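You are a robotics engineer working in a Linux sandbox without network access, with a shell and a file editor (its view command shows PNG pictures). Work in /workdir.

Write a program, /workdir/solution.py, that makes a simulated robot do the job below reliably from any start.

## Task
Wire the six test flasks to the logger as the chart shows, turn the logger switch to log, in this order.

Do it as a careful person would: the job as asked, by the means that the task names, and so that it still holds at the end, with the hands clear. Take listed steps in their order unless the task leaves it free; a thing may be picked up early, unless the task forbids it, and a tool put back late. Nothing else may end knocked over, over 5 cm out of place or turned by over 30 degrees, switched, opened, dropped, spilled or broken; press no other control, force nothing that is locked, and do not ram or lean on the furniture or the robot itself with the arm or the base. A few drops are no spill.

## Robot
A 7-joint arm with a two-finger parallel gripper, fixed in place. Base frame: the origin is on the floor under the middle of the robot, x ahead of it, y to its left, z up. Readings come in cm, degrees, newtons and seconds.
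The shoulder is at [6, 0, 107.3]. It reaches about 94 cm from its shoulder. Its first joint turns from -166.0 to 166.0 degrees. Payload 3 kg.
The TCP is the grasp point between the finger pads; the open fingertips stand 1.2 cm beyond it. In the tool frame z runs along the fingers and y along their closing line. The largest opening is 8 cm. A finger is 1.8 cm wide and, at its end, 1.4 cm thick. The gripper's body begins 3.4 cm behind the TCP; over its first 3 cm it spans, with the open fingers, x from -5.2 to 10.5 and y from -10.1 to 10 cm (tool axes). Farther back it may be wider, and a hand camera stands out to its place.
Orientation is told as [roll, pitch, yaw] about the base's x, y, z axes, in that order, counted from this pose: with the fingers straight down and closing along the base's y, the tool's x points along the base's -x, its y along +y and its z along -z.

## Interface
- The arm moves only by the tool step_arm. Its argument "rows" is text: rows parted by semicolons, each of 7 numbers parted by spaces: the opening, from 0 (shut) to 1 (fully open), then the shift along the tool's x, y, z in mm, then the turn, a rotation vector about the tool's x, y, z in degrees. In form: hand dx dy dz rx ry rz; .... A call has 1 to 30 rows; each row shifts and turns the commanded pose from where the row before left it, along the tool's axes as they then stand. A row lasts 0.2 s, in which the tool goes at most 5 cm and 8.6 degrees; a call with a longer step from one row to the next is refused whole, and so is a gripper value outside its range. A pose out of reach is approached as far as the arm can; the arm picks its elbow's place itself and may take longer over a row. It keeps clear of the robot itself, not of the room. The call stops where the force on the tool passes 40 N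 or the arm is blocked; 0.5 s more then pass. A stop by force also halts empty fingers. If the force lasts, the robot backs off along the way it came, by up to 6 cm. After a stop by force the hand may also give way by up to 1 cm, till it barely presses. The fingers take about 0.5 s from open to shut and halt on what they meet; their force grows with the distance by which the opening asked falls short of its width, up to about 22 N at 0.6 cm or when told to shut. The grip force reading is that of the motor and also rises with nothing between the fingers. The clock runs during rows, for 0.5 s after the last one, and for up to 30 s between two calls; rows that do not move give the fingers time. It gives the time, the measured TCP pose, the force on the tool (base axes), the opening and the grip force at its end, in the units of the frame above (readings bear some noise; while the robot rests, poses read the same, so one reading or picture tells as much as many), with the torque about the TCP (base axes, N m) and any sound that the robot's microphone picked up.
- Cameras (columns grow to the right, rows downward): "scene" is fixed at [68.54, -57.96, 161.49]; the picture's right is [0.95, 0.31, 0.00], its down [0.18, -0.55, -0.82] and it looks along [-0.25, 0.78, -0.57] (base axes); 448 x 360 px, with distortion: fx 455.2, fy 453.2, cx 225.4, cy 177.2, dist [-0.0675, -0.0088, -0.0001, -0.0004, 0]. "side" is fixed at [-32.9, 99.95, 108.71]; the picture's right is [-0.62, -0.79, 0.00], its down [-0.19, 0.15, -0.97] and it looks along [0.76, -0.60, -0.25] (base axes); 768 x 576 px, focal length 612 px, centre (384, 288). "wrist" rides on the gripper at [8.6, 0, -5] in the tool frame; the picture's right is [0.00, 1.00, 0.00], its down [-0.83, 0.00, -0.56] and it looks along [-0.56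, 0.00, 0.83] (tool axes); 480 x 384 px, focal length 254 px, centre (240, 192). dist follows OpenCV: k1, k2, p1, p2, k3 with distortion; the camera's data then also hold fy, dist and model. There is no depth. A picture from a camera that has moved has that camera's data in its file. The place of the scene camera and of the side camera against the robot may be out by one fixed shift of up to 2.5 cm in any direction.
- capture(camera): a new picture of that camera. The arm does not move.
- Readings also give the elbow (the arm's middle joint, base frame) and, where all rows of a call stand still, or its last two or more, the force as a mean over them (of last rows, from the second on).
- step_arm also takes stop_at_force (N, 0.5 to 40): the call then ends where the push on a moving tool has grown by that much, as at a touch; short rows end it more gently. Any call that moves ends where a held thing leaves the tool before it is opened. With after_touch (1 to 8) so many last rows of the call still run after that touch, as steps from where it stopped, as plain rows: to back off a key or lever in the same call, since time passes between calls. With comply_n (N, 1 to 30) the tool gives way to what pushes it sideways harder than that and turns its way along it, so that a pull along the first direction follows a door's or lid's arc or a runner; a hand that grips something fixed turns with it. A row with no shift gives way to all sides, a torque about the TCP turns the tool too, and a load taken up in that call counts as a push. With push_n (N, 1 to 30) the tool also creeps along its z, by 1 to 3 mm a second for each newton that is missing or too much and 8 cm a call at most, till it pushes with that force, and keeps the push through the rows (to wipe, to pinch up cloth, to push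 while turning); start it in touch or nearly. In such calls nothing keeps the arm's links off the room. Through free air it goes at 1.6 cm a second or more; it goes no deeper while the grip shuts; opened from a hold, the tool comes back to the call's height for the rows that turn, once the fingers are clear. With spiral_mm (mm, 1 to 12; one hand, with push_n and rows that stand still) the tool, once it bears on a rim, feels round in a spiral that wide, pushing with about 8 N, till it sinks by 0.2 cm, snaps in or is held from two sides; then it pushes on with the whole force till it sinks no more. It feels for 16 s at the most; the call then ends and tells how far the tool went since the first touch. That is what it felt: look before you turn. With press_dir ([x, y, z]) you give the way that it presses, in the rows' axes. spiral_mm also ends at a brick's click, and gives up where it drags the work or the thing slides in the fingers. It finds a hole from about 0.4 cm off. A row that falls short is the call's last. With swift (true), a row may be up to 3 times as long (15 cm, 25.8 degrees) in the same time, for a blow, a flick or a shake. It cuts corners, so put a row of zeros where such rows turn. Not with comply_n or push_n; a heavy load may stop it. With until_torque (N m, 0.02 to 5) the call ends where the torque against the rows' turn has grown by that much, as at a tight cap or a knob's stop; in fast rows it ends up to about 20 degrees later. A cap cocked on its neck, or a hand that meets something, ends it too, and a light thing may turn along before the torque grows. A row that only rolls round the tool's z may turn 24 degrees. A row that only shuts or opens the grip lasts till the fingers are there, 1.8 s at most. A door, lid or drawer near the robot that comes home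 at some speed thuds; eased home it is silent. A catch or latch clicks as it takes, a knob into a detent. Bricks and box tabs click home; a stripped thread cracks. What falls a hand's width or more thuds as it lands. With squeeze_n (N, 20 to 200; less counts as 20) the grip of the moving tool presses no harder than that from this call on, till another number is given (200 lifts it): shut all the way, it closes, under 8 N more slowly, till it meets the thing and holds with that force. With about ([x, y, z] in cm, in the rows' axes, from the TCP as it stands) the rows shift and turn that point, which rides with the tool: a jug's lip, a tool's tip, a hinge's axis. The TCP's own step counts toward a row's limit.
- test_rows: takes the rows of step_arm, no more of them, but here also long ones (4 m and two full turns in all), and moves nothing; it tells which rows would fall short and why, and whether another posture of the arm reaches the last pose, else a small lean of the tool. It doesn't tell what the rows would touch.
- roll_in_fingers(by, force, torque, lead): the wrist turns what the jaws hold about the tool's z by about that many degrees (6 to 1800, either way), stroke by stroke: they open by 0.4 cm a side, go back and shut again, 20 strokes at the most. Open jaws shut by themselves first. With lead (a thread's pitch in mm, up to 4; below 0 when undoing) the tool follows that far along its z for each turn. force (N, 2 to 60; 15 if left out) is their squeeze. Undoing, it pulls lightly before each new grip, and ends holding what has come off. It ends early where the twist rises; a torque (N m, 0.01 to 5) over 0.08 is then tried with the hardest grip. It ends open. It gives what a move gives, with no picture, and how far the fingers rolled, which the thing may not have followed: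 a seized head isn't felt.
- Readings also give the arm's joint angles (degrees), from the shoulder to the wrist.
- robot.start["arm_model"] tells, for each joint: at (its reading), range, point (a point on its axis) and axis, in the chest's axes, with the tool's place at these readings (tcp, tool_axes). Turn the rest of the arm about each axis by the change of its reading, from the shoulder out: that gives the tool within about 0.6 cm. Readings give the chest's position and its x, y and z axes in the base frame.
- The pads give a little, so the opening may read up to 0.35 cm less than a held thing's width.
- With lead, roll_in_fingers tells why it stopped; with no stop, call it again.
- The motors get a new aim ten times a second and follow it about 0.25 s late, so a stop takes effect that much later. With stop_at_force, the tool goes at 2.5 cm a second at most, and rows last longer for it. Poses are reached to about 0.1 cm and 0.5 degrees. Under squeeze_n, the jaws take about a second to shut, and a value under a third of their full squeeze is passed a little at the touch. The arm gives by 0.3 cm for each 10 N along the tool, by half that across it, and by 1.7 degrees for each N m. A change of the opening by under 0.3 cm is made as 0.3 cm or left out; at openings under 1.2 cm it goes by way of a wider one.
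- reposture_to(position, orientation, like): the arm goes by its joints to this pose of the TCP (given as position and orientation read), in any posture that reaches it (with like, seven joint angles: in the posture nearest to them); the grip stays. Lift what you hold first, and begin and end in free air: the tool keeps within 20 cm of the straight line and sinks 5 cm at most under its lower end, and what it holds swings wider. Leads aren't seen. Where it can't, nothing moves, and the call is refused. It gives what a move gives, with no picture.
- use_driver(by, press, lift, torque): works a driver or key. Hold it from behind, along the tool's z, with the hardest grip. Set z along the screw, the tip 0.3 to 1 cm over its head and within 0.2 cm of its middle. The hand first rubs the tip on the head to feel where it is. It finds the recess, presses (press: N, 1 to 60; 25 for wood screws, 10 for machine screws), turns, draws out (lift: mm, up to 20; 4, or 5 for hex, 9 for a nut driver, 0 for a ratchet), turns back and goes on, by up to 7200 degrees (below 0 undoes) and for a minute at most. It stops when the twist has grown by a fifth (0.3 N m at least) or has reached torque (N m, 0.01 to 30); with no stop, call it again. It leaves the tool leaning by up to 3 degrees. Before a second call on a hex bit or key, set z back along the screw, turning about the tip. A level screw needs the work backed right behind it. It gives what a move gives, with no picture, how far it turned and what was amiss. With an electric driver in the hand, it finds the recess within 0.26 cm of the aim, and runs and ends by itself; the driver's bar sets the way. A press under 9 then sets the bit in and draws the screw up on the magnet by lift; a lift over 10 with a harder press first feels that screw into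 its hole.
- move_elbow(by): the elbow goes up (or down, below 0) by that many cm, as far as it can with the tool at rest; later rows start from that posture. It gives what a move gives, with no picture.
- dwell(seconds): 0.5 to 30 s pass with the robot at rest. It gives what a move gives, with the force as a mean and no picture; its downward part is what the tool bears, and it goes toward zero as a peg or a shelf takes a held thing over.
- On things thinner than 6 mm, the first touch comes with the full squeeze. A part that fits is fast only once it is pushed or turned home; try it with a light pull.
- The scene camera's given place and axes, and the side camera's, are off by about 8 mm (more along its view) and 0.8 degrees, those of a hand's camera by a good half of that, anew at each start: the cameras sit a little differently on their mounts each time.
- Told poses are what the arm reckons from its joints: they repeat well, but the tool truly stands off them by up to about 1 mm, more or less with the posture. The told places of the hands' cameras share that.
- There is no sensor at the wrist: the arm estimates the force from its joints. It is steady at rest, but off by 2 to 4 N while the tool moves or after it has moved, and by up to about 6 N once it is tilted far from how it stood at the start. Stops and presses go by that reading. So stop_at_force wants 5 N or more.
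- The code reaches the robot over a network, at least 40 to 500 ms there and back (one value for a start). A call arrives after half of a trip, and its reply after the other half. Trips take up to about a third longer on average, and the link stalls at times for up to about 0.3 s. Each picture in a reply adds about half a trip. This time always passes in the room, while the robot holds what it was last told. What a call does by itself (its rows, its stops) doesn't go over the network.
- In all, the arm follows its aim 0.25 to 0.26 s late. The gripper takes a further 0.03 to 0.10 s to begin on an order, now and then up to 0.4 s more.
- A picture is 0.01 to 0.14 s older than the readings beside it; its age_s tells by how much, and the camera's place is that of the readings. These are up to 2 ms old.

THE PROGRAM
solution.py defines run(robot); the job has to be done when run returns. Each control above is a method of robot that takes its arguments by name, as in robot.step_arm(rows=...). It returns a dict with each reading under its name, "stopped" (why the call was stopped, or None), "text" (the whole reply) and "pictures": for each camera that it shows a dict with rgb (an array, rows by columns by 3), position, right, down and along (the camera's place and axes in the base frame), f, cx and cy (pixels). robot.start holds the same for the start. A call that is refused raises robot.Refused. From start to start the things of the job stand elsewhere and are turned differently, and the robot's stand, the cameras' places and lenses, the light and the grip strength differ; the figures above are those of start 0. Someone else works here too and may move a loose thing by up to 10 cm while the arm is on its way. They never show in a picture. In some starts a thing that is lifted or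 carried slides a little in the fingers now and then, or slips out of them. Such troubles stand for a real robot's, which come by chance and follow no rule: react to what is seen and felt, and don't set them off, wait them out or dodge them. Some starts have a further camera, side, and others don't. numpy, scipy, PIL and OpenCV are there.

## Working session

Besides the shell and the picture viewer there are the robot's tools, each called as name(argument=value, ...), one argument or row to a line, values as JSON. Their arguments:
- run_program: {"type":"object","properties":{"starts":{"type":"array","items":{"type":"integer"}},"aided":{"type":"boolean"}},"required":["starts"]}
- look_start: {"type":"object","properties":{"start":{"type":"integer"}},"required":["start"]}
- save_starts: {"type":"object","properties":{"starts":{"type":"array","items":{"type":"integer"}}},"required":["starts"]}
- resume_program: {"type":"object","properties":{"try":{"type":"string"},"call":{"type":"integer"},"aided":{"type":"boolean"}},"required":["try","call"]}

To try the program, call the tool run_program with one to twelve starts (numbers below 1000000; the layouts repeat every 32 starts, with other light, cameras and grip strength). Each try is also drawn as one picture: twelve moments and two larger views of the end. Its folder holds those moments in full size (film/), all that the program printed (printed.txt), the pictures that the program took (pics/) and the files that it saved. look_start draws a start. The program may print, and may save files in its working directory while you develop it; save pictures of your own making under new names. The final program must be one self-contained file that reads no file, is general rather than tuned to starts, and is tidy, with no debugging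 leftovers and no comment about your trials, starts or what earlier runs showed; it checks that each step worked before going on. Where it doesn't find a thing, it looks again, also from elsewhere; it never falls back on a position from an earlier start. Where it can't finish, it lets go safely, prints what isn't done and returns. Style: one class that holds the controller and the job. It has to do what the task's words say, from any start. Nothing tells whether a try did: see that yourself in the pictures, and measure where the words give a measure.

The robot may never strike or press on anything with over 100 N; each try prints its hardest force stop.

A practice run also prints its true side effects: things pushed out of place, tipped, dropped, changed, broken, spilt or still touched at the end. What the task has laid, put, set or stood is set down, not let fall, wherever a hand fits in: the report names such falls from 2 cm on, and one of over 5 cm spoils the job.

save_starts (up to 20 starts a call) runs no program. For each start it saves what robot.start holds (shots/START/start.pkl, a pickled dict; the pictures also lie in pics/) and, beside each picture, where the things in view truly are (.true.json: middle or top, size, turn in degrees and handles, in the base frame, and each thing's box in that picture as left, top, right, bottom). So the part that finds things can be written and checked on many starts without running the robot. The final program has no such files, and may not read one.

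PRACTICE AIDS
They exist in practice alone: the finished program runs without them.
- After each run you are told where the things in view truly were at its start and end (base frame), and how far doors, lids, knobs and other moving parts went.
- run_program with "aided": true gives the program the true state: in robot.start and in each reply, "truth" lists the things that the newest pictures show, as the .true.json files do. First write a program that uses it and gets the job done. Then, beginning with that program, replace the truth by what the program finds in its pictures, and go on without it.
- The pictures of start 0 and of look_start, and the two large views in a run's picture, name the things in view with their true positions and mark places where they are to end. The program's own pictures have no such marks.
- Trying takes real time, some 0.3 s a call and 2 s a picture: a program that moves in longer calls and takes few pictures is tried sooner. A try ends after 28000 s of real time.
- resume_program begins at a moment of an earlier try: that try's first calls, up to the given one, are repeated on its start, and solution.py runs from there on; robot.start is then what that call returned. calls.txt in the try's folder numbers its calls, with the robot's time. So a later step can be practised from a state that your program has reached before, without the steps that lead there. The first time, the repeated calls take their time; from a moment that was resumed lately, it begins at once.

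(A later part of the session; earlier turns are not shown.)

run_program(
  starts=[185,186,187,189,190,191,192,193,194,195,196,198],
)

```text
start 185: the program ran to its end; ended at 565 s after 305 calls; force stops 0; side effects: none; picture: runs/026_start185/film.png
truly, at the start (base frame, cm): red lead middle [16.0, 52.9, 73.1]; red plug middle [9.8, 76.5, 73.6], turned -39.0 degrees; red plug middle [40.3, 51.3, 73.6], turned -39.0 degrees; yellow lead middle [20.9, 61.1, 73.2]; yellow plug middle [17.2, 80.1, 73.6], turned -43.0 degrees; yellow plug middle [40.0, 58.9, 73.6], turned -43.0 degrees; green lead middle [15.1, 59.5, 73.4]; green plug middle [16.2, 73.6, 73.7], turned -58.0 degrees; green plug middle [28.3, 54.5, 73.6], turned -57.0 degrees; blue lead middle [48.6, 26.9, 73.3]; blue plug middle [62.0, 22.2, 73.6], turned -58.0 degrees; blue plug middle [49.3, 40.9, 73.6], turned -58.0 degrees; white lead middle [50.7, 25.1, 73.3]; white plug middle [70.2, 23.4, 73.6], turned -47.0 degrees; white plug middle [46.9, 43.9, 73.6], turned -41.0 degrees; orange lead middle [42.4, 25.0, 72.8]
truly, at the end (base frame, cm): red lead middle [23.6, 60.2, 77.1]; red plug middle [22.2, 81.6, 88.0], turned -45.0 degrees; red plug middle [44.1, 59.6, 77.0], turned -45.0 degrees; yellow lead middle [30.1, 59.8, 78.0]; yellow plug middle [28.2, 75.6, 88.0], turned -45.0 degrees; yellow plug middle [46.9, 56.8, 77.0], turned -45.0 degrees; green lead middle [30.5, 60.7, 79.4]; green plug middle [34.2, 69.6, 88.0], turned -45.0 degrees; green plug middle [41.3, 62.5, 77.0], turned -45.0 degrees; blue lead middle [53.4, 37.6, 79.6]; blue plug middle [62.5, 41.3, 88.0], turned -45.0 degrees; blue plug middle [55.4, 48.4, 77.0], turned -45.0 degrees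; white lead middle [52.1, 37.1, 78.4]; white plug middle [68.5, 35.3, 88.0], turned -45.0 degrees; white plug middle [49.8, 54.0, 77.0], turned -45.0 degrees; orange lead middle [54.6, 29.4, 76.9]
All six flasks are wired and the logger is switched to LOG.

start 186: the program ran to its end; ended at 434 s after 247 calls; force stops 0; side effects: none; picture: runs/026_start186/film.png
truly, at the start (base frame, cm): red lead middle [31.4, 24.7, 71.8]; red plug middle [43.7, 45.7, 73.6], turned -86.0 degrees; red plug middle [46.7, 6.3, 73.6], turned -86.0 degrees; yellow lead middle [31.7, 26.9, 72.9]; yellow plug middle [43.7, 41.9, 73.6], turned -93.0 degrees; yellow plug middle [42.3, 10.8, 73.6], turned -93.0 degrees; green lead middle [39.4, 25.8, 73.3]; green plug middle [46.2, 38.2, 73.6], turned -82.0 degrees; green plug middle [49.3, 15.7, 73.6], turned -82.0 degrees; blue lead middle [38.5, -16.4, 73.3]; blue plug middle [45.7, -28.6, 73.6], turned -96.0 degrees; blue plug middle [48.2, -6.0, 73.6], turned -96.0 degrees; white lead middle [33.4, -16.2, 73.2]; white plug middle [42.9, -33.0, 73.6], turned -97.0 degrees; white plug middle [46.5, -2.1, 73.6], turned -97.0 degrees; orange lead middle [31.3, -17.8, 71.6]
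truly, at the end (base frame, cm): red lead middle [51.6, 26.2, 79.0]; red plug middle [58.4, 42.0, 88.0], turned -90.0 degrees; red plug middle [58.4, 11.0, 77.0], turned -90.0 degrees; yellow lead middle [47.5, 21.2, 78.5]; yellow plug middle [58.4, 33.5, 88.0], turned -90.0 degrees; yellow plug middle [58.4, 7.0, 77.0], turned -90.0 degrees; green lead middle [49.0, 20.8, 80.3]; green plug middle [58.4, 25.0, 88.0], turned -90.0 degrees; green plug middle [58.4, 15.0, 77.0], turned -90.0 degrees; blue lead middle [49.0, -10.9, 80.2]; blue plug middle [58.4, -15.0, 88.0], turned -90.0 degrees; blue plug middle [58.4, -5.0, 77.0], turned -90.0 degrees; white lead middle [47.7, -11.0, 78.2]; white plug middle [58.4, -23.5, 88.0], turned -90.0 degrees; white plug middle [58.4, 3.0, 77.0], turned -90.0 degrees; orange lead middle [43.9, -17.1, 77.3]
All six flasks are wired and the logger is switched to LOG.

start 187: the program ran to its end; ended at 409 s after 248 calls; force stops 0; side effects: none; picture: runs/026_start187/film.png
truly, at the start (base frame, cm): red lead middle [8.7, 44.6, 72.8]; red plug middle [9.3, 68.8, 73.6], turned -56.0 degrees; red plug middle [31.5, 36.2, 73.6], turned -56.0 degrees; yellow lead middle [14.1, 48.4, 73.2]; yellow plug middle [14.0, 67.7, 73.6], turned -54.0 degrees; yellow plug middle [32.4, 42.6, 73.6], turned -54.0 degrees; green lead middle [16.5, 48.8, 73.3]; green plug middle [14.8, 62.9, 73.6], turned -47.0 degrees; green plug middle [30.5, 46.4, 73.6], turned -47.0 degrees; blue lead middle [51.1, 18.2, 73.3]; blue plug middle [65.3, 17.8, 73.6], turned -39.0 degrees; blue plug middle [47.5, 32.0, 73.6], turned -39.0 degrees; white lead middle [47.3, 19.1, 73.2]; white plug middle [65.6, 12.8, 73.6],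 turned -55.0 degrees; white plug middle [47.9, 38.3, 73.6], turned -55.0 degrees; orange lead middle [46.1, 14.5, 73.2]
truly, at the end (base frame, cm): red lead middle [18.5, 50.9, 77.2]; red plug middle [18.6, 71.0, 88.0], turned -45.0 degrees; red plug middle [40.6, 49.1, 77.0], turned -45.0 degrees; yellow lead middle [26.8, 48.9, 77.9]; yellow plug middle [24.7, 65.0, 88.0], turned -45.0 degrees; yellow plug middle [43.4, 46.2, 77.0], turned -45.0 degrees; green lead middle [27.0, 50.1, 79.4]; green plug middle [30.7, 59.0, 88.0], turned -45.0 degrees; green plug middle [37.8, 51.9, 77.0], turned -45.0 degrees; blue lead middle [50.0, 27.1, 79.4]; blue plug middle [59.0, 30.7, 88.0], turned -45.0 degrees; blue plug middle [51.9, 37.7, 77.0], turned -45.0 degrees; white lead middle [49.2, 26.6, 78.0]; white plug middle [65.0, 24.7, 88.0], turned -45.0 degrees; white plug middle [46.2, 43.4, 77.0], turned -45.0 degrees; orange lead middle [51.9, 19.5, 76.4]
All six flasks are wired and the logger is switched to LOG.

start 189: the program ran to its end; ended at 447 s after 260 calls; force stops 0; side effects: none; picture: runs/026_start189/film.png
truly, at the start (base frame, cm): red lead middle [9.0, 57.1, 73.2]; red plug middle [7.5, 81.4, 73.6], turned -50.0 degrees; red plug middle [32.6, 50.9, 73.6], turned -52.0 degrees; yellow lead middle [7.4, 55.3, 73.4]; yellow plug middle [5.8, 74.2, 73.6], turned -54.0 degrees; yellow plug middle [25.9, 50.4, 73.6], turned -49.0 degrees; green lead middle [15.3, 62.0, 73.3]; green plug middle [13.1, 76.0, 73.6], turned -45.0 degrees; green plug middle [29.3, 60.0, 73.6], turned -45.0 degrees; blue lead middle [42.7, 28.6, 73.3]; blue plug middle [54.8, 21.2, 73.6], turned -68.0 degrees; blue plug middle [46.4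, 42.3, 73.6], turned -68.0 degrees; white lead middle [41.4, 23.8, 73.2]; white plug middle [60.2, 19.6, 73.6], turned -49.0 degrees; white plug middle [39.8, 43.0, 73.6], turned -49.0 degrees; orange lead middle [40.1, 36.9, 73.5]
truly, at the end (base frame, cm): red lead middle [14.3, 63.2, 78.3]; red plug middle [15.1, 81.6, 88.0], turned -45.0 degrees; red plug middle [37.1, 59.7, 77.0], turned -45.0 degrees; yellow lead middle [22.3, 59.0, 78.5]; yellow plug middle [21.1, 75.6, 88.0], turned -45.0 degrees; yellow plug middle [39.9, 56.8, 77.0], turned -45.0 degrees; green lead middle [23.5, 60.0, 80.2]; green plug middle [27.1, 69.6, 88.0], turned -45.0 degrees; green plug middle [34.2, 62.5, 77.0], turned -45.0 degrees; blue lead middle [45.6, 37.9, 79.8]; blue plug middle [55.4, 41.3, 88.0], turned -45.0 degrees; blue plug middle [48.4, 48.4, 77.0], turned -45.0 degrees; white lead middle [45.1, 36.7, 78.9]; white plug middle [61.5, 35.3, 88.0], turned -45.0 degrees; white plug middle [42.7, 54.0, 77.0], turned -45.0 degrees; orange lead middle [49.6, 33.4, 80.7]
All six flasks are wired and the logger is switched to LOG.

start 190: the program ran to its end; ended at 503 s after 260 calls; force stops 0; side effects: none; picture: runs/026_start190/film.png
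truly, at the start (base frame, cm): red lead middle [31.6, 38.5, 71.7]; red plug middle [45.3, 58.5, 73.6], turned -90.0 degrees; red plug middle [45.5, 19.0, 73.6], turned -90.0 degrees; yellow lead middle [37.0, 38.6, 73.2]; yellow plug middle [49.4, 53.3, 73.6], turned -94.0 degrees; yellow plug middle [47.3, 22.3, 73.6], turned -94.0 degrees; green lead middle [42.2, 31.6, 73.3]; green plug middle [43.0, 45.7, 73.6], turned -57.0 degrees; green plug middle [55.5, 26.8, 73.6], turned -57.0 degrees; blue lead middle [38.4, -8.9, 73.4]; blue plug middle [48.6, -18.8, 73.6], turned -82.0 degrees; blue plug middle [45.2, 3.3, 73.7], turned -83.0 degrees; white lead middle [42.3, 3.1, 73.2]; white plug middle [49.7, -14.7, 73.6], turned -103.0 degrees; white plug middle [57.0, 15.5, 73.6], turned -104.0 degrees; orange lead middle [32.7, -5.7, 72.4]
truly, at the end (base frame, cm): red lead middle [44.0, 37.3, 77.3]; red plug middle [58.4, 52.0, 88.0], turned -90.0 degrees; red plug middle [58.4, 21.0, 77.0], turned -90.0 degrees; yellow lead middle [48.0, 30.4, 78.6]; yellow plug middle [58.4, 43.5, 88.0], turned -90.0 degrees; yellow plug middle [58.4, 17.0, 77.0], turned -90.0 degrees; green lead middle [49.3, 31.2, 79.7]; green plug middle [58.4, 35.0, 88.0], turned -90.0 degrees; green plug middle [58.4, 25.0, 77.0], turned -90.0 degrees; blue lead middle [49.7, -1.5, 79.2]; blue plug middle [58.4, -5.0, 88.0], turned -90.0 degrees; blue plug middle [58.4, 5.0, 77.0], turned -90.0 degrees; white lead middle [47.7, -1.0, 78.2]; white plug middle [58.4, -13.5, 88.0], turned -90.0 degrees; white plug middle [58.4, 13.0, 77.0], turned -90.0 degrees; orange lead middle [43.9, -6.9, 77.3]
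All six flasks are wired and the logger is switched to LOG.

start 191: the program ran to its end; ended at 443 s after 268 calls; force stops 0; side effects: none; picture: runs/026_start191/film.png
truly, at the start (base frame, cm): red lead middle [8.3, 44.6, 72.5]; red plug middle [1.5, 67.9, 73.6], turned -38.0 degrees; red plug middle [32.6, 43.5, 73.6], turned -38.0 degrees; yellow lead middle [10.8, 47.4, 73.2]; yellow plug middle [5.7, 66.0, 73.6], turned -39.0 degrees; yellow plug middle [30.0, 46.6, 73.6], turned -39.0 degrees; green lead middle [14.2, 50.1, 73.3]; green plug middle [10.2, 63.7, 73.6], turned -37.0 degrees; green plug middle [28.4, 50.0, 73.6], turned -37.0 degrees; blue lead middle [42.4, 18.8, 73.4]; blue plug middle [55.9, 17.3, 73.7], turned -42.0 degrees; blue plug middle [41.9, 32.0, 73.7], turned -56.0 degrees; white lead middle [44.0, 22.4, 73.2]; white plug middle [61.7, 15.5, 73.6], turned -55.0 degrees; white plug middle [45.1, 41.7, 73.6], turned -56.0 degrees; orange lead middle [40.6, 17.0, 73.2]
truly, at the end (base frame, cm): red lead middle [15.8, 53.5, 77.1]; red plug middle [15.1, 74.5, 88.0], turned -45.0 degrees; red plug middle [37.0, 52.6, 77.0], turned -45.0 degrees; yellow lead middle [22.2, 52.1, 78.5]; yellow plug middle [21.1, 68.5, 88.0], turned -45.0 degrees; yellow plug middle [39.9, 49.8, 77.0], turned -45.0 degrees; green lead middle [23.4, 52.9, 80.3]; green plug middle [27.1, 62.5, 88.0], turned -45.0 degrees; green plug middle [34.2, 55.4, 77.0], turned -45.0 degrees; blue lead middle [46.3, 30.7, 79.5]; blue plug middle [55.4, 34.2, 88.0], turned -45.0 degrees; blue plug middle [48.4, 41.3, 77.0], turned -45.0 degrees; white lead middle [46.5, 28.9, 78.4]; white plug middle [61.4, 28.2, 88.0], turned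 -45.0 degrees; white plug middle [42.7, 47.0, 77.0], turned -53.0 degrees; orange lead middle [46.8, 22.3, 77.3]
All six flasks are wired and the logger is switched to LOG.

start 192: the program ran to its end; ended at 408 s after 241 calls; force stops 0; side effects: none; picture: runs/026_start192/film.png
truly, at the start (base frame, cm): red lead middle [13.0, 52.9, 71.7]; red plug middle [10.5, 76.7, 73.6], turned -48.0 degrees; red plug middle [36.7, 47.1, 73.6], turned -48.0 degrees; yellow lead middle [20.4, 59.5, 73.2]; yellow plug middle [16.4, 78.3, 73.6], turned -42.0 degrees; yellow plug middle [39.2, 57.2, 73.6], turned -40.0 degrees; green lead middle [21.9, 57.3, 73.5]; green plug middle [14.0, 69.5, 73.7], turned -19.0 degrees; green plug middle [35.6, 60.7, 73.6], turned -21.0 degrees; blue lead middle [54.4, 26.9, 73.3]; blue plug middle [68.5, 28.4, 73.6], turned -31.0 degrees; blue plug middle [49.0, 40.0, 73.6], turned -31.0 degrees; white lead middle [51.8, 27.6, 73.2]; white plug middle [70.8, 24.3, 73.6], turned -46.0 degrees; white plug middle [49.2, 46.7, 73.6], turned -46.0 degrees; orange lead middle [48.2, 27.6, 73.2]
truly, at the end (base frame, cm): red lead middle [22.2, 61.2, 77.3]; red plug middle [22.2, 81.6, 88.0], turned -45.0 degrees; red plug middle [44.1, 59.7, 77.0], turned -45.0 degrees; yellow lead middle [30.3, 59.2, 78.2]; yellow plug middle [28.2, 75.6, 88.0], turned -45.0 degrees; yellow plug middle [46.9, 56.9, 77.0], turned -45.0 degrees; green lead middle [30.7, 60.7, 79.2]; green plug middle [34.2, 69.6, 88.0], turned -45.0 degrees; green plug middle [41.3, 62.5, 77.0], turned -45.0 degrees; blue lead middle [53.8, 37.7, 79.1]; blue plug middle [62.5, 41.3, 88.0], turned -45.0 degrees; blue plug middle [55.4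, 48.4, 77.0], turned -45.0 degrees; white lead middle [52.9, 37.4, 77.5]; white plug middle [68.5, 35.3, 88.0], turned -45.0 degrees; white plug middle [49.8, 54.0, 77.0], turned -45.0 degrees; orange lead middle [55.5, 30.6, 76.2]
All six flasks are wired and the logger is switched to LOG.

start 193: the program ran to its end; ended at 539 s after 279 calls; force stops 0; side effects: none; picture: runs/026_start193/film.png
truly, at the start (base frame, cm): red lead middle [36.9, 24.9, 72.1]; red plug middle [52.6, 43.2, 73.6], turned -95.0 degrees; red plug middle [49.2, 3.9, 73.6], turned -95.0 degrees; yellow lead middle [46.9, 25.3, 73.3]; yellow plug middle [58.4, 38.3, 73.6], turned -102.0 degrees; yellow plug middle [58.1, 7.6, 73.6], turned -106.0 degrees; green lead middle [46.0, 23.2, 73.4]; green plug middle [55.1, 33.3, 73.6], turned -96.0 degrees; green plug middle [54.1, 11.7, 73.7], turned -93.0 degrees; blue lead middle [46.3, -24.1, 73.4]; blue plug middle [57.3, -33.0, 73.6], turned -75.0 degrees; blue plug middle [51.8, -11.2, 73.7], turned -76.0 degrees; white lead middle [46.4, -22.0, 73.3]; white plug middle [55.7, -39.0, 73.6], turned -103.0 degrees; white plug middle [59.9, -8.2, 73.6], turned -96.0 degrees; orange lead middle [38.1, -25.4, 72.8]
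truly, at the end (base frame, cm): red lead middle [50.0, 22.5, 76.4]; red plug middle [63.4, 37.0, 88.0], turned -90.0 degrees; red plug middle [63.4, 6.0, 77.0], turned -90.0 degrees; yellow lead middle [53.2, 16.2, 77.6]; yellow plug middle [63.4, 28.5, 88.0], turned -90.0 degrees; yellow plug middle [63.4, 2.0, 77.0], turned -90.0 degrees; green lead middle [54.0, 15.8, 80.3]; green plug middle [63.4, 20.0, 88.0], turned -90.0 degrees; green plug middle [63.4, 10.0, 77.0], turned -90.0 degrees; blue lead middle [54.0, -15.9, 80.1]; blue plug middle [63.4, -20.0, 88.0], turned -90.0 degrees; blue plug middle [63.4, -10.0, 77.0], turned -90.0 degrees; white lead middle [53.4, -16.2, 77.4]; white plug middle [63.4, -28.5, 88.0], turned -90.0 degrees; white plug middle [63.4, -2.0, 77.0], turned -90.0 degrees; orange lead middle [49.0, -23.3, 77.2]
All six flasks are wired and the logger is switched to LOG.

start 194: the program ran to its end; ended at 447 s after 257 calls; force stops 1, the hardest at 40 N; side effects: none; picture: runs/026_start194/film.png
truly, at the start (base frame, cm): red lead middle [36.9, 32.8, 72.0]; red plug middle [52.0, 51.5, 73.6], turned -93.0 degrees; red plug middle [49.7, 12.1, 73.6], turned -94.0 degrees; yellow lead middle [40.2, 29.9, 73.2]; yellow plug middle [47.5, 47.7, 73.6], turned -76.0 degrees; yellow plug middle [54.9, 17.5, 73.6], turned -76.0 degrees; green lead middle [49.2, 34.5, 73.3]; green plug middle [56.9, 46.4, 73.6], turned -86.0 degrees; green plug middle [58.4, 23.7, 73.6], turned -86.0 degrees; blue lead middle [48.5, -12.4, 73.3]; blue plug middle [55.0, -25.0, 73.6], turned -100.0 degrees; blue plug middle [58.7, -2.6, 73.7], turned -100.0 degrees; white lead middle [39.1, -12.2, 73.2]; white plug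 middle [47.7, -29.4, 73.6], turned -100.0 degrees; white plug middle [52.9, 1.2, 73.6], turned -100.0 degrees; orange lead middle [57.1, -18.2, 73.2]
truly, at the end (base frame, cm): red lead middle [56.2, 30.4, 79.5]; red plug middle [63.4, 47.0, 88.0], turned -90.0 degrees; red plug middle [63.4, 16.0, 77.0], turned -90.0 degrees; yellow lead middle [53.0, 26.5, 77.8]; yellow plug middle [63.4, 38.6, 88.0], turned -91.0 degrees; yellow plug middle [63.4, 12.0, 77.0], turned -90.0 degrees; green lead middle [54.0, 25.9, 80.2]; green plug middle [63.4, 30.0, 88.0], turned -90.0 degrees; green plug middle [63.4, 20.0, 77.0], turned -90.0 degrees; blue lead middle [54.8, -6.4, 79.1]; blue plug middle [63.4, -10.0, 88.0], turned -90.0 degrees; blue plug middle [63.4, 0.0, 77.0], turned -90.0 degrees; white lead middle [53.8, -5.8, 77.6]; white plug middle [63.4, -18.5, 88.0], turned -90.0 degrees; white plug middle [63.4, 8.0, 77.0], turned -90.0 degrees; orange lead middle [53.5, -17.2, 78.9]
All six flasks are wired and the logger is switched to LOG.

start 195: the program ran to its end; ended at 434 s after 267 calls; force stops 0; side effects: none; picture: runs/026_start195/film.png
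truly, at the start (base frame, cm): red lead middle [37.9, 29.9, 72.9]; red plug middle [49.1, 51.5, 73.6], turned -82.0 degrees; red plug middle [54.7, 12.4, 73.6], turned -82.0 degrees; yellow lead middle [45.3, 33.8, 73.2]; yellow plug middle [58.2, 48.1, 73.6], turned -96.0 degrees; yellow plug middle [55.0, 17.1, 73.6], turned -96.0 degrees; green lead middle [47.1, 34.2, 73.3]; green plug middle [57.3, 44.1, 73.6], turned -99.0 degrees; green plug middle [53.7, 21.7, 73.6], turned -99.0 degrees; blue lead middle [46.8, -13.9, 73.3]; blue plug middle [54.7, -25.4, 73.6], turned -90.0 degrees; blue plug middle [55.9, -2.6, 73.6], turned -90.0 degrees; white lead middle [47.0, -13.7, 73.2]; white plug middle [57.9, -29.4, 73.6], turned -92.0 degrees; white plug middle [58.9, 1.5, 73.6], turned -89.0 degrees; orange lead middle [38.7, -16.6, 73.1]
truly, at the end (base frame, cm): red lead middle [49.0, 31.8, 77.3]; red plug middle [63.4, 47.0, 88.0], turned -90.0 degrees; red plug middle [63.4, 16.0, 77.0], turned -90.0 degrees; yellow lead middle [52.7, 26.0, 78.2]; yellow plug middle [63.4, 38.5, 88.0], turned -90.0 degrees; yellow plug middle [63.4, 12.0, 77.0], turned -90.0 degrees; green lead middle [54.0, 25.8, 80.2]; green plug middle [63.4, 30.0, 88.0], turned -90.0 degrees; green plug middle [63.4, 20.0, 77.0], turned -90.0 degrees; blue lead middle [54.6, -6.2, 79.2]; blue plug middle [63.4, -10.0, 88.0], turned -90.0 degrees; blue plug middle [63.4, 0.0, 77.0], turned -90.0 degrees; white lead middle [53.7, -6.2, 77.8]; white plug middle [63.4, -18.5, 88.0], turned -90.0 degrees; white plug middle [63.4, 8.0, 77.0], turned -90.0 degrees; orange lead middle [49.7, -9.4, 77.1]
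All six flasks are wired and the logger is switched to LOG.

start 196: the program ran to its end; ended at 445 s after 275 calls; force stops 0; side effects: none; picture: runs/026_start196/film.png
truly, at the start (base frame, cm): red lead middle [16.7, 53.2, 73.2]; red plug middle [11.3, 77.0, 73.6], turned -42.0 degrees; red plug middle [40.9, 50.7, 73.6], turned -42.0 degrees; yellow lead middle [19.3, 59.3, 73.3]; yellow plug middle [16.7, 77.9, 73.6], turned -46.0 degrees; yellow plug middle [38.5, 55.8, 73.6], turned -48.0 degrees; green lead middle [18.0, 61.3, 73.4]; green plug middle [20.8, 74.8, 73.6], turned -66.0 degrees; green plug middle [30.7, 55.3, 73.7], turned -64.0 degrees; blue lead middle [52.3, 26.7, 73.3]; blue plug middle [66.3, 24.2, 73.6], turned -47.0 degrees; blue plug middle [50.8, 40.7, 73.6], turned -47.0 degrees; white lead middle [50.8, 27.7, 73.2]; white plug middle [68.8, 21.0, 73.6], turned -56.0 degrees; white plug middle [51.6, 46.8, 73.6], turned -56.0 degrees; orange lead middle [51.2, 27.0, 73.2]
truly, at the end (base frame, cm): red lead middle [22.7, 60.7, 77.3]; red plug middle [22.2, 81.6, 88.0], turned -45.0 degrees; red plug middle [44.1, 59.7, 77.0], turned -45.0 degrees; yellow lead middle [28.8, 60.0, 79.2]; yellow plug middle [28.2, 75.6, 88.0], turned -45.0 degrees; yellow plug middle [47.0, 56.8, 77.0], turned -45.0 degrees; green lead middle [30.9, 60.2, 79.5]; green plug middle [34.2, 69.6, 88.0], turned -45.0 degrees; green plug middle [41.3, 62.5, 77.0], turned -45.0 degrees; blue lead middle [53.7, 37.6, 79.4]; blue plug middle [62.5, 41.3, 88.0], turned -45.0 degrees; blue plug middle [55.4, 48.4, 77.0], turned -45.0 degrees; white lead middle [52.5, 37.2, 77.9]; white plug middle [68.5, 35.3, 88.0],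 turned -45.0 degrees; white plug middle [49.8, 54.0, 77.0], turned -45.0 degrees; orange lead middle [54.0, 29.3, 77.3]
All six flasks are wired and the logger is switched to LOG.

start 198: the program ran to its end; ended at 489 s after 278 calls; force stops 0; side effects: none; picture: runs/026_start198/film.png
truly, at the start (base frame, cm): red lead middle [-0.2, 55.9, 73.2]; red plug middle [-2.4, 80.1, 73.6], turned -49.0 degrees; red plug middle [23.5, 50.3, 73.6], turned -49.0 degrees; yellow lead middle [2.5, 57.3, 73.2]; yellow plug middle [1.2, 76.5, 73.6], turned -50.0 degrees; yellow plug middle [21.2, 52.7, 73.6], turned -50.0 degrees; green lead middle [11.5, 59.1, 73.3]; green plug middle [4.4, 71.3, 73.6], turned -23.0 degrees; green plug middle [25.3, 62.4, 73.6], turned -23.0 degrees; blue lead middle [27.3, 28.7, 73.5]; blue plug middle [41.3, 28.6, 73.6], turned -36.0 degrees; blue plug middle [23.1, 42.6, 73.6], turned -34.0 degrees; white lead middle [34.5, 23.8, 73.3]; white plug middle [51.4, 18.9, 73.6], turned -44.0 degrees; white plug middle [33.8, 44.2, 73.6], turned -48.0 degrees; orange lead middle [36.4, 23.3, 73.3]
truly, at the end (base frame, cm): red lead middle [8.2, 61.0, 77.2]; red plug middle [8.0, 81.6, 88.0], turned -46.0 degrees; red plug middle [30.0, 59.7, 77.0], turned -45.0 degrees; yellow lead middle [14.1, 60.4, 79.2]; yellow plug middle [14.1, 75.6, 88.0], turned -45.0 degrees; yellow plug middle [32.8, 56.9, 77.0], turned -45.0 degrees; green lead middle [16.8, 59.6, 80.0]; green plug middle [20.1, 69.6, 88.0], turned -45.0 degrees; green plug middle [27.2, 62.5, 77.0], turned -45.0 degrees; blue lead middle [39.8, 37.6, 79.2]; blue plug middle [48.4, 41.3, 88.0], turned -45.0 degrees; blue plug middle [41.3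, 48.4, 77.0], turned -45.0 degrees; white lead middle [38.0, 38.2, 79.8]; white plug middle [54.4, 35.3, 88.0], turned -45.0 degrees; white plug middle [35.6, 54.0, 77.0], turned -45.0 degrees; orange lead middle [39.6, 33.3, 78.3]
All six flasks are wired and the logger is switched to LOG.
```

```bash
cd /workdir && ls runs/026_start185 runs/026_start185/film; ls runs/026_start185/pics | tail -24; grep -c . runs/026_start185/calls.txt; tail -22 runs/026_start185/calls.txt | cut -c1-150
```

```text
runs/026_start185:
calls.txt
film
film.png
pics
printed.txt
solution.py

runs/026_start185/film:
00_0s.png
01_26s.png
02_59s.png
03_83s.png
04_107s.png
05_135s.png
06_181s.png
07_225s.png
08_280s.png
09_357s.png
10_466s.png
11_565s.png
290_wrist.json
290_wrist.png
298_wrist.json
298_wrist.png
301_wrist.json
301_wrist.png
307_wrist.json
307_wrist.png
315_wrist.json
315_wrist.png
318_wrist.json
318_wrist.png
324_wrist.json
324_wrist.png
333_wrist.json
333_wrist.png
336_wrist.json
336_wrist.png
339_wrist.json
339_wrist.png
341_wrist.json
341_wrist.png
350_wrist.json
350_wrist.png
305
284 524.2 s step_arm
285 525.5 s step_arm
286 527.9 s step_arm
287 529.7 s step_arm
288 529.9 s capture
289 533.5 s step_arm
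290 535.1 s step_arm
291 535.3 s capture
292 539.7 s step_arm
293 541.3 s step_arm
294 541.5 s capture
295 544.6 s step_arm
296 544.8 s capture
297 546.7 s step_arm
298 549.0 s step_arm
299 550.2 s step_arm
300 555.5 s step_arm
301 556.7 s step_arm
302 558.1 s step_arm
303 562.3 s step_arm
304 562.6 s capture
305 564.9 s step_arm
```

View /workdir/runs/026_start194/film.png

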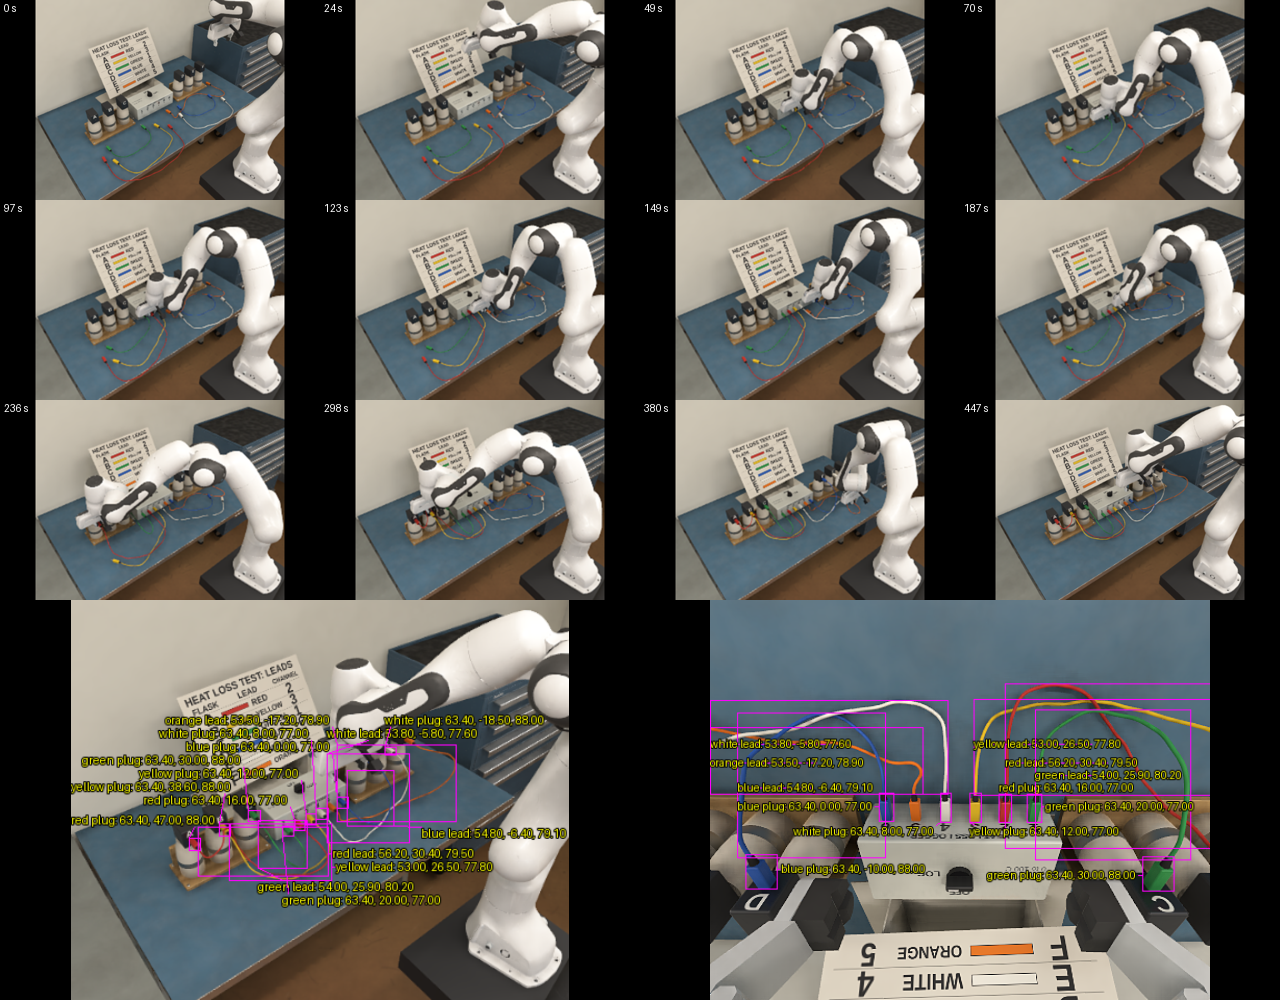

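```bash
cd /workdir && cat > endcheck.py <<'E'
import sys,glob,cv2,numpy as np
run=sys.argv[1]
tiles=[]
for d in sorted(glob.glob(f'runs/{run}_start*')):
    ps=sorted(glob.glob(d+'/pics/*_wrist.png'),key=lambda p:int(p.split('/')[-1].split('_')[0]))
    a=cv2.imread(ps[-3])[110:330,40:440]; b=cv2.imread(ps[-1])[60:280,110:370]
    t=np.hstack([a,b]); cv2.putText(t,d.split('start')[1],(4,18),0,0.6,(0,255,255),2); tiles.append(t)
while len(tiles)%2: tiles.append(0*tiles[0])
cv2.imwrite('m.png',np.vstack([np.hstack(tiles[i:i+2]) for i in range(0,len(tiles),2)]))
E
python3 endcheck.py 026
```

```text
(no output)
```

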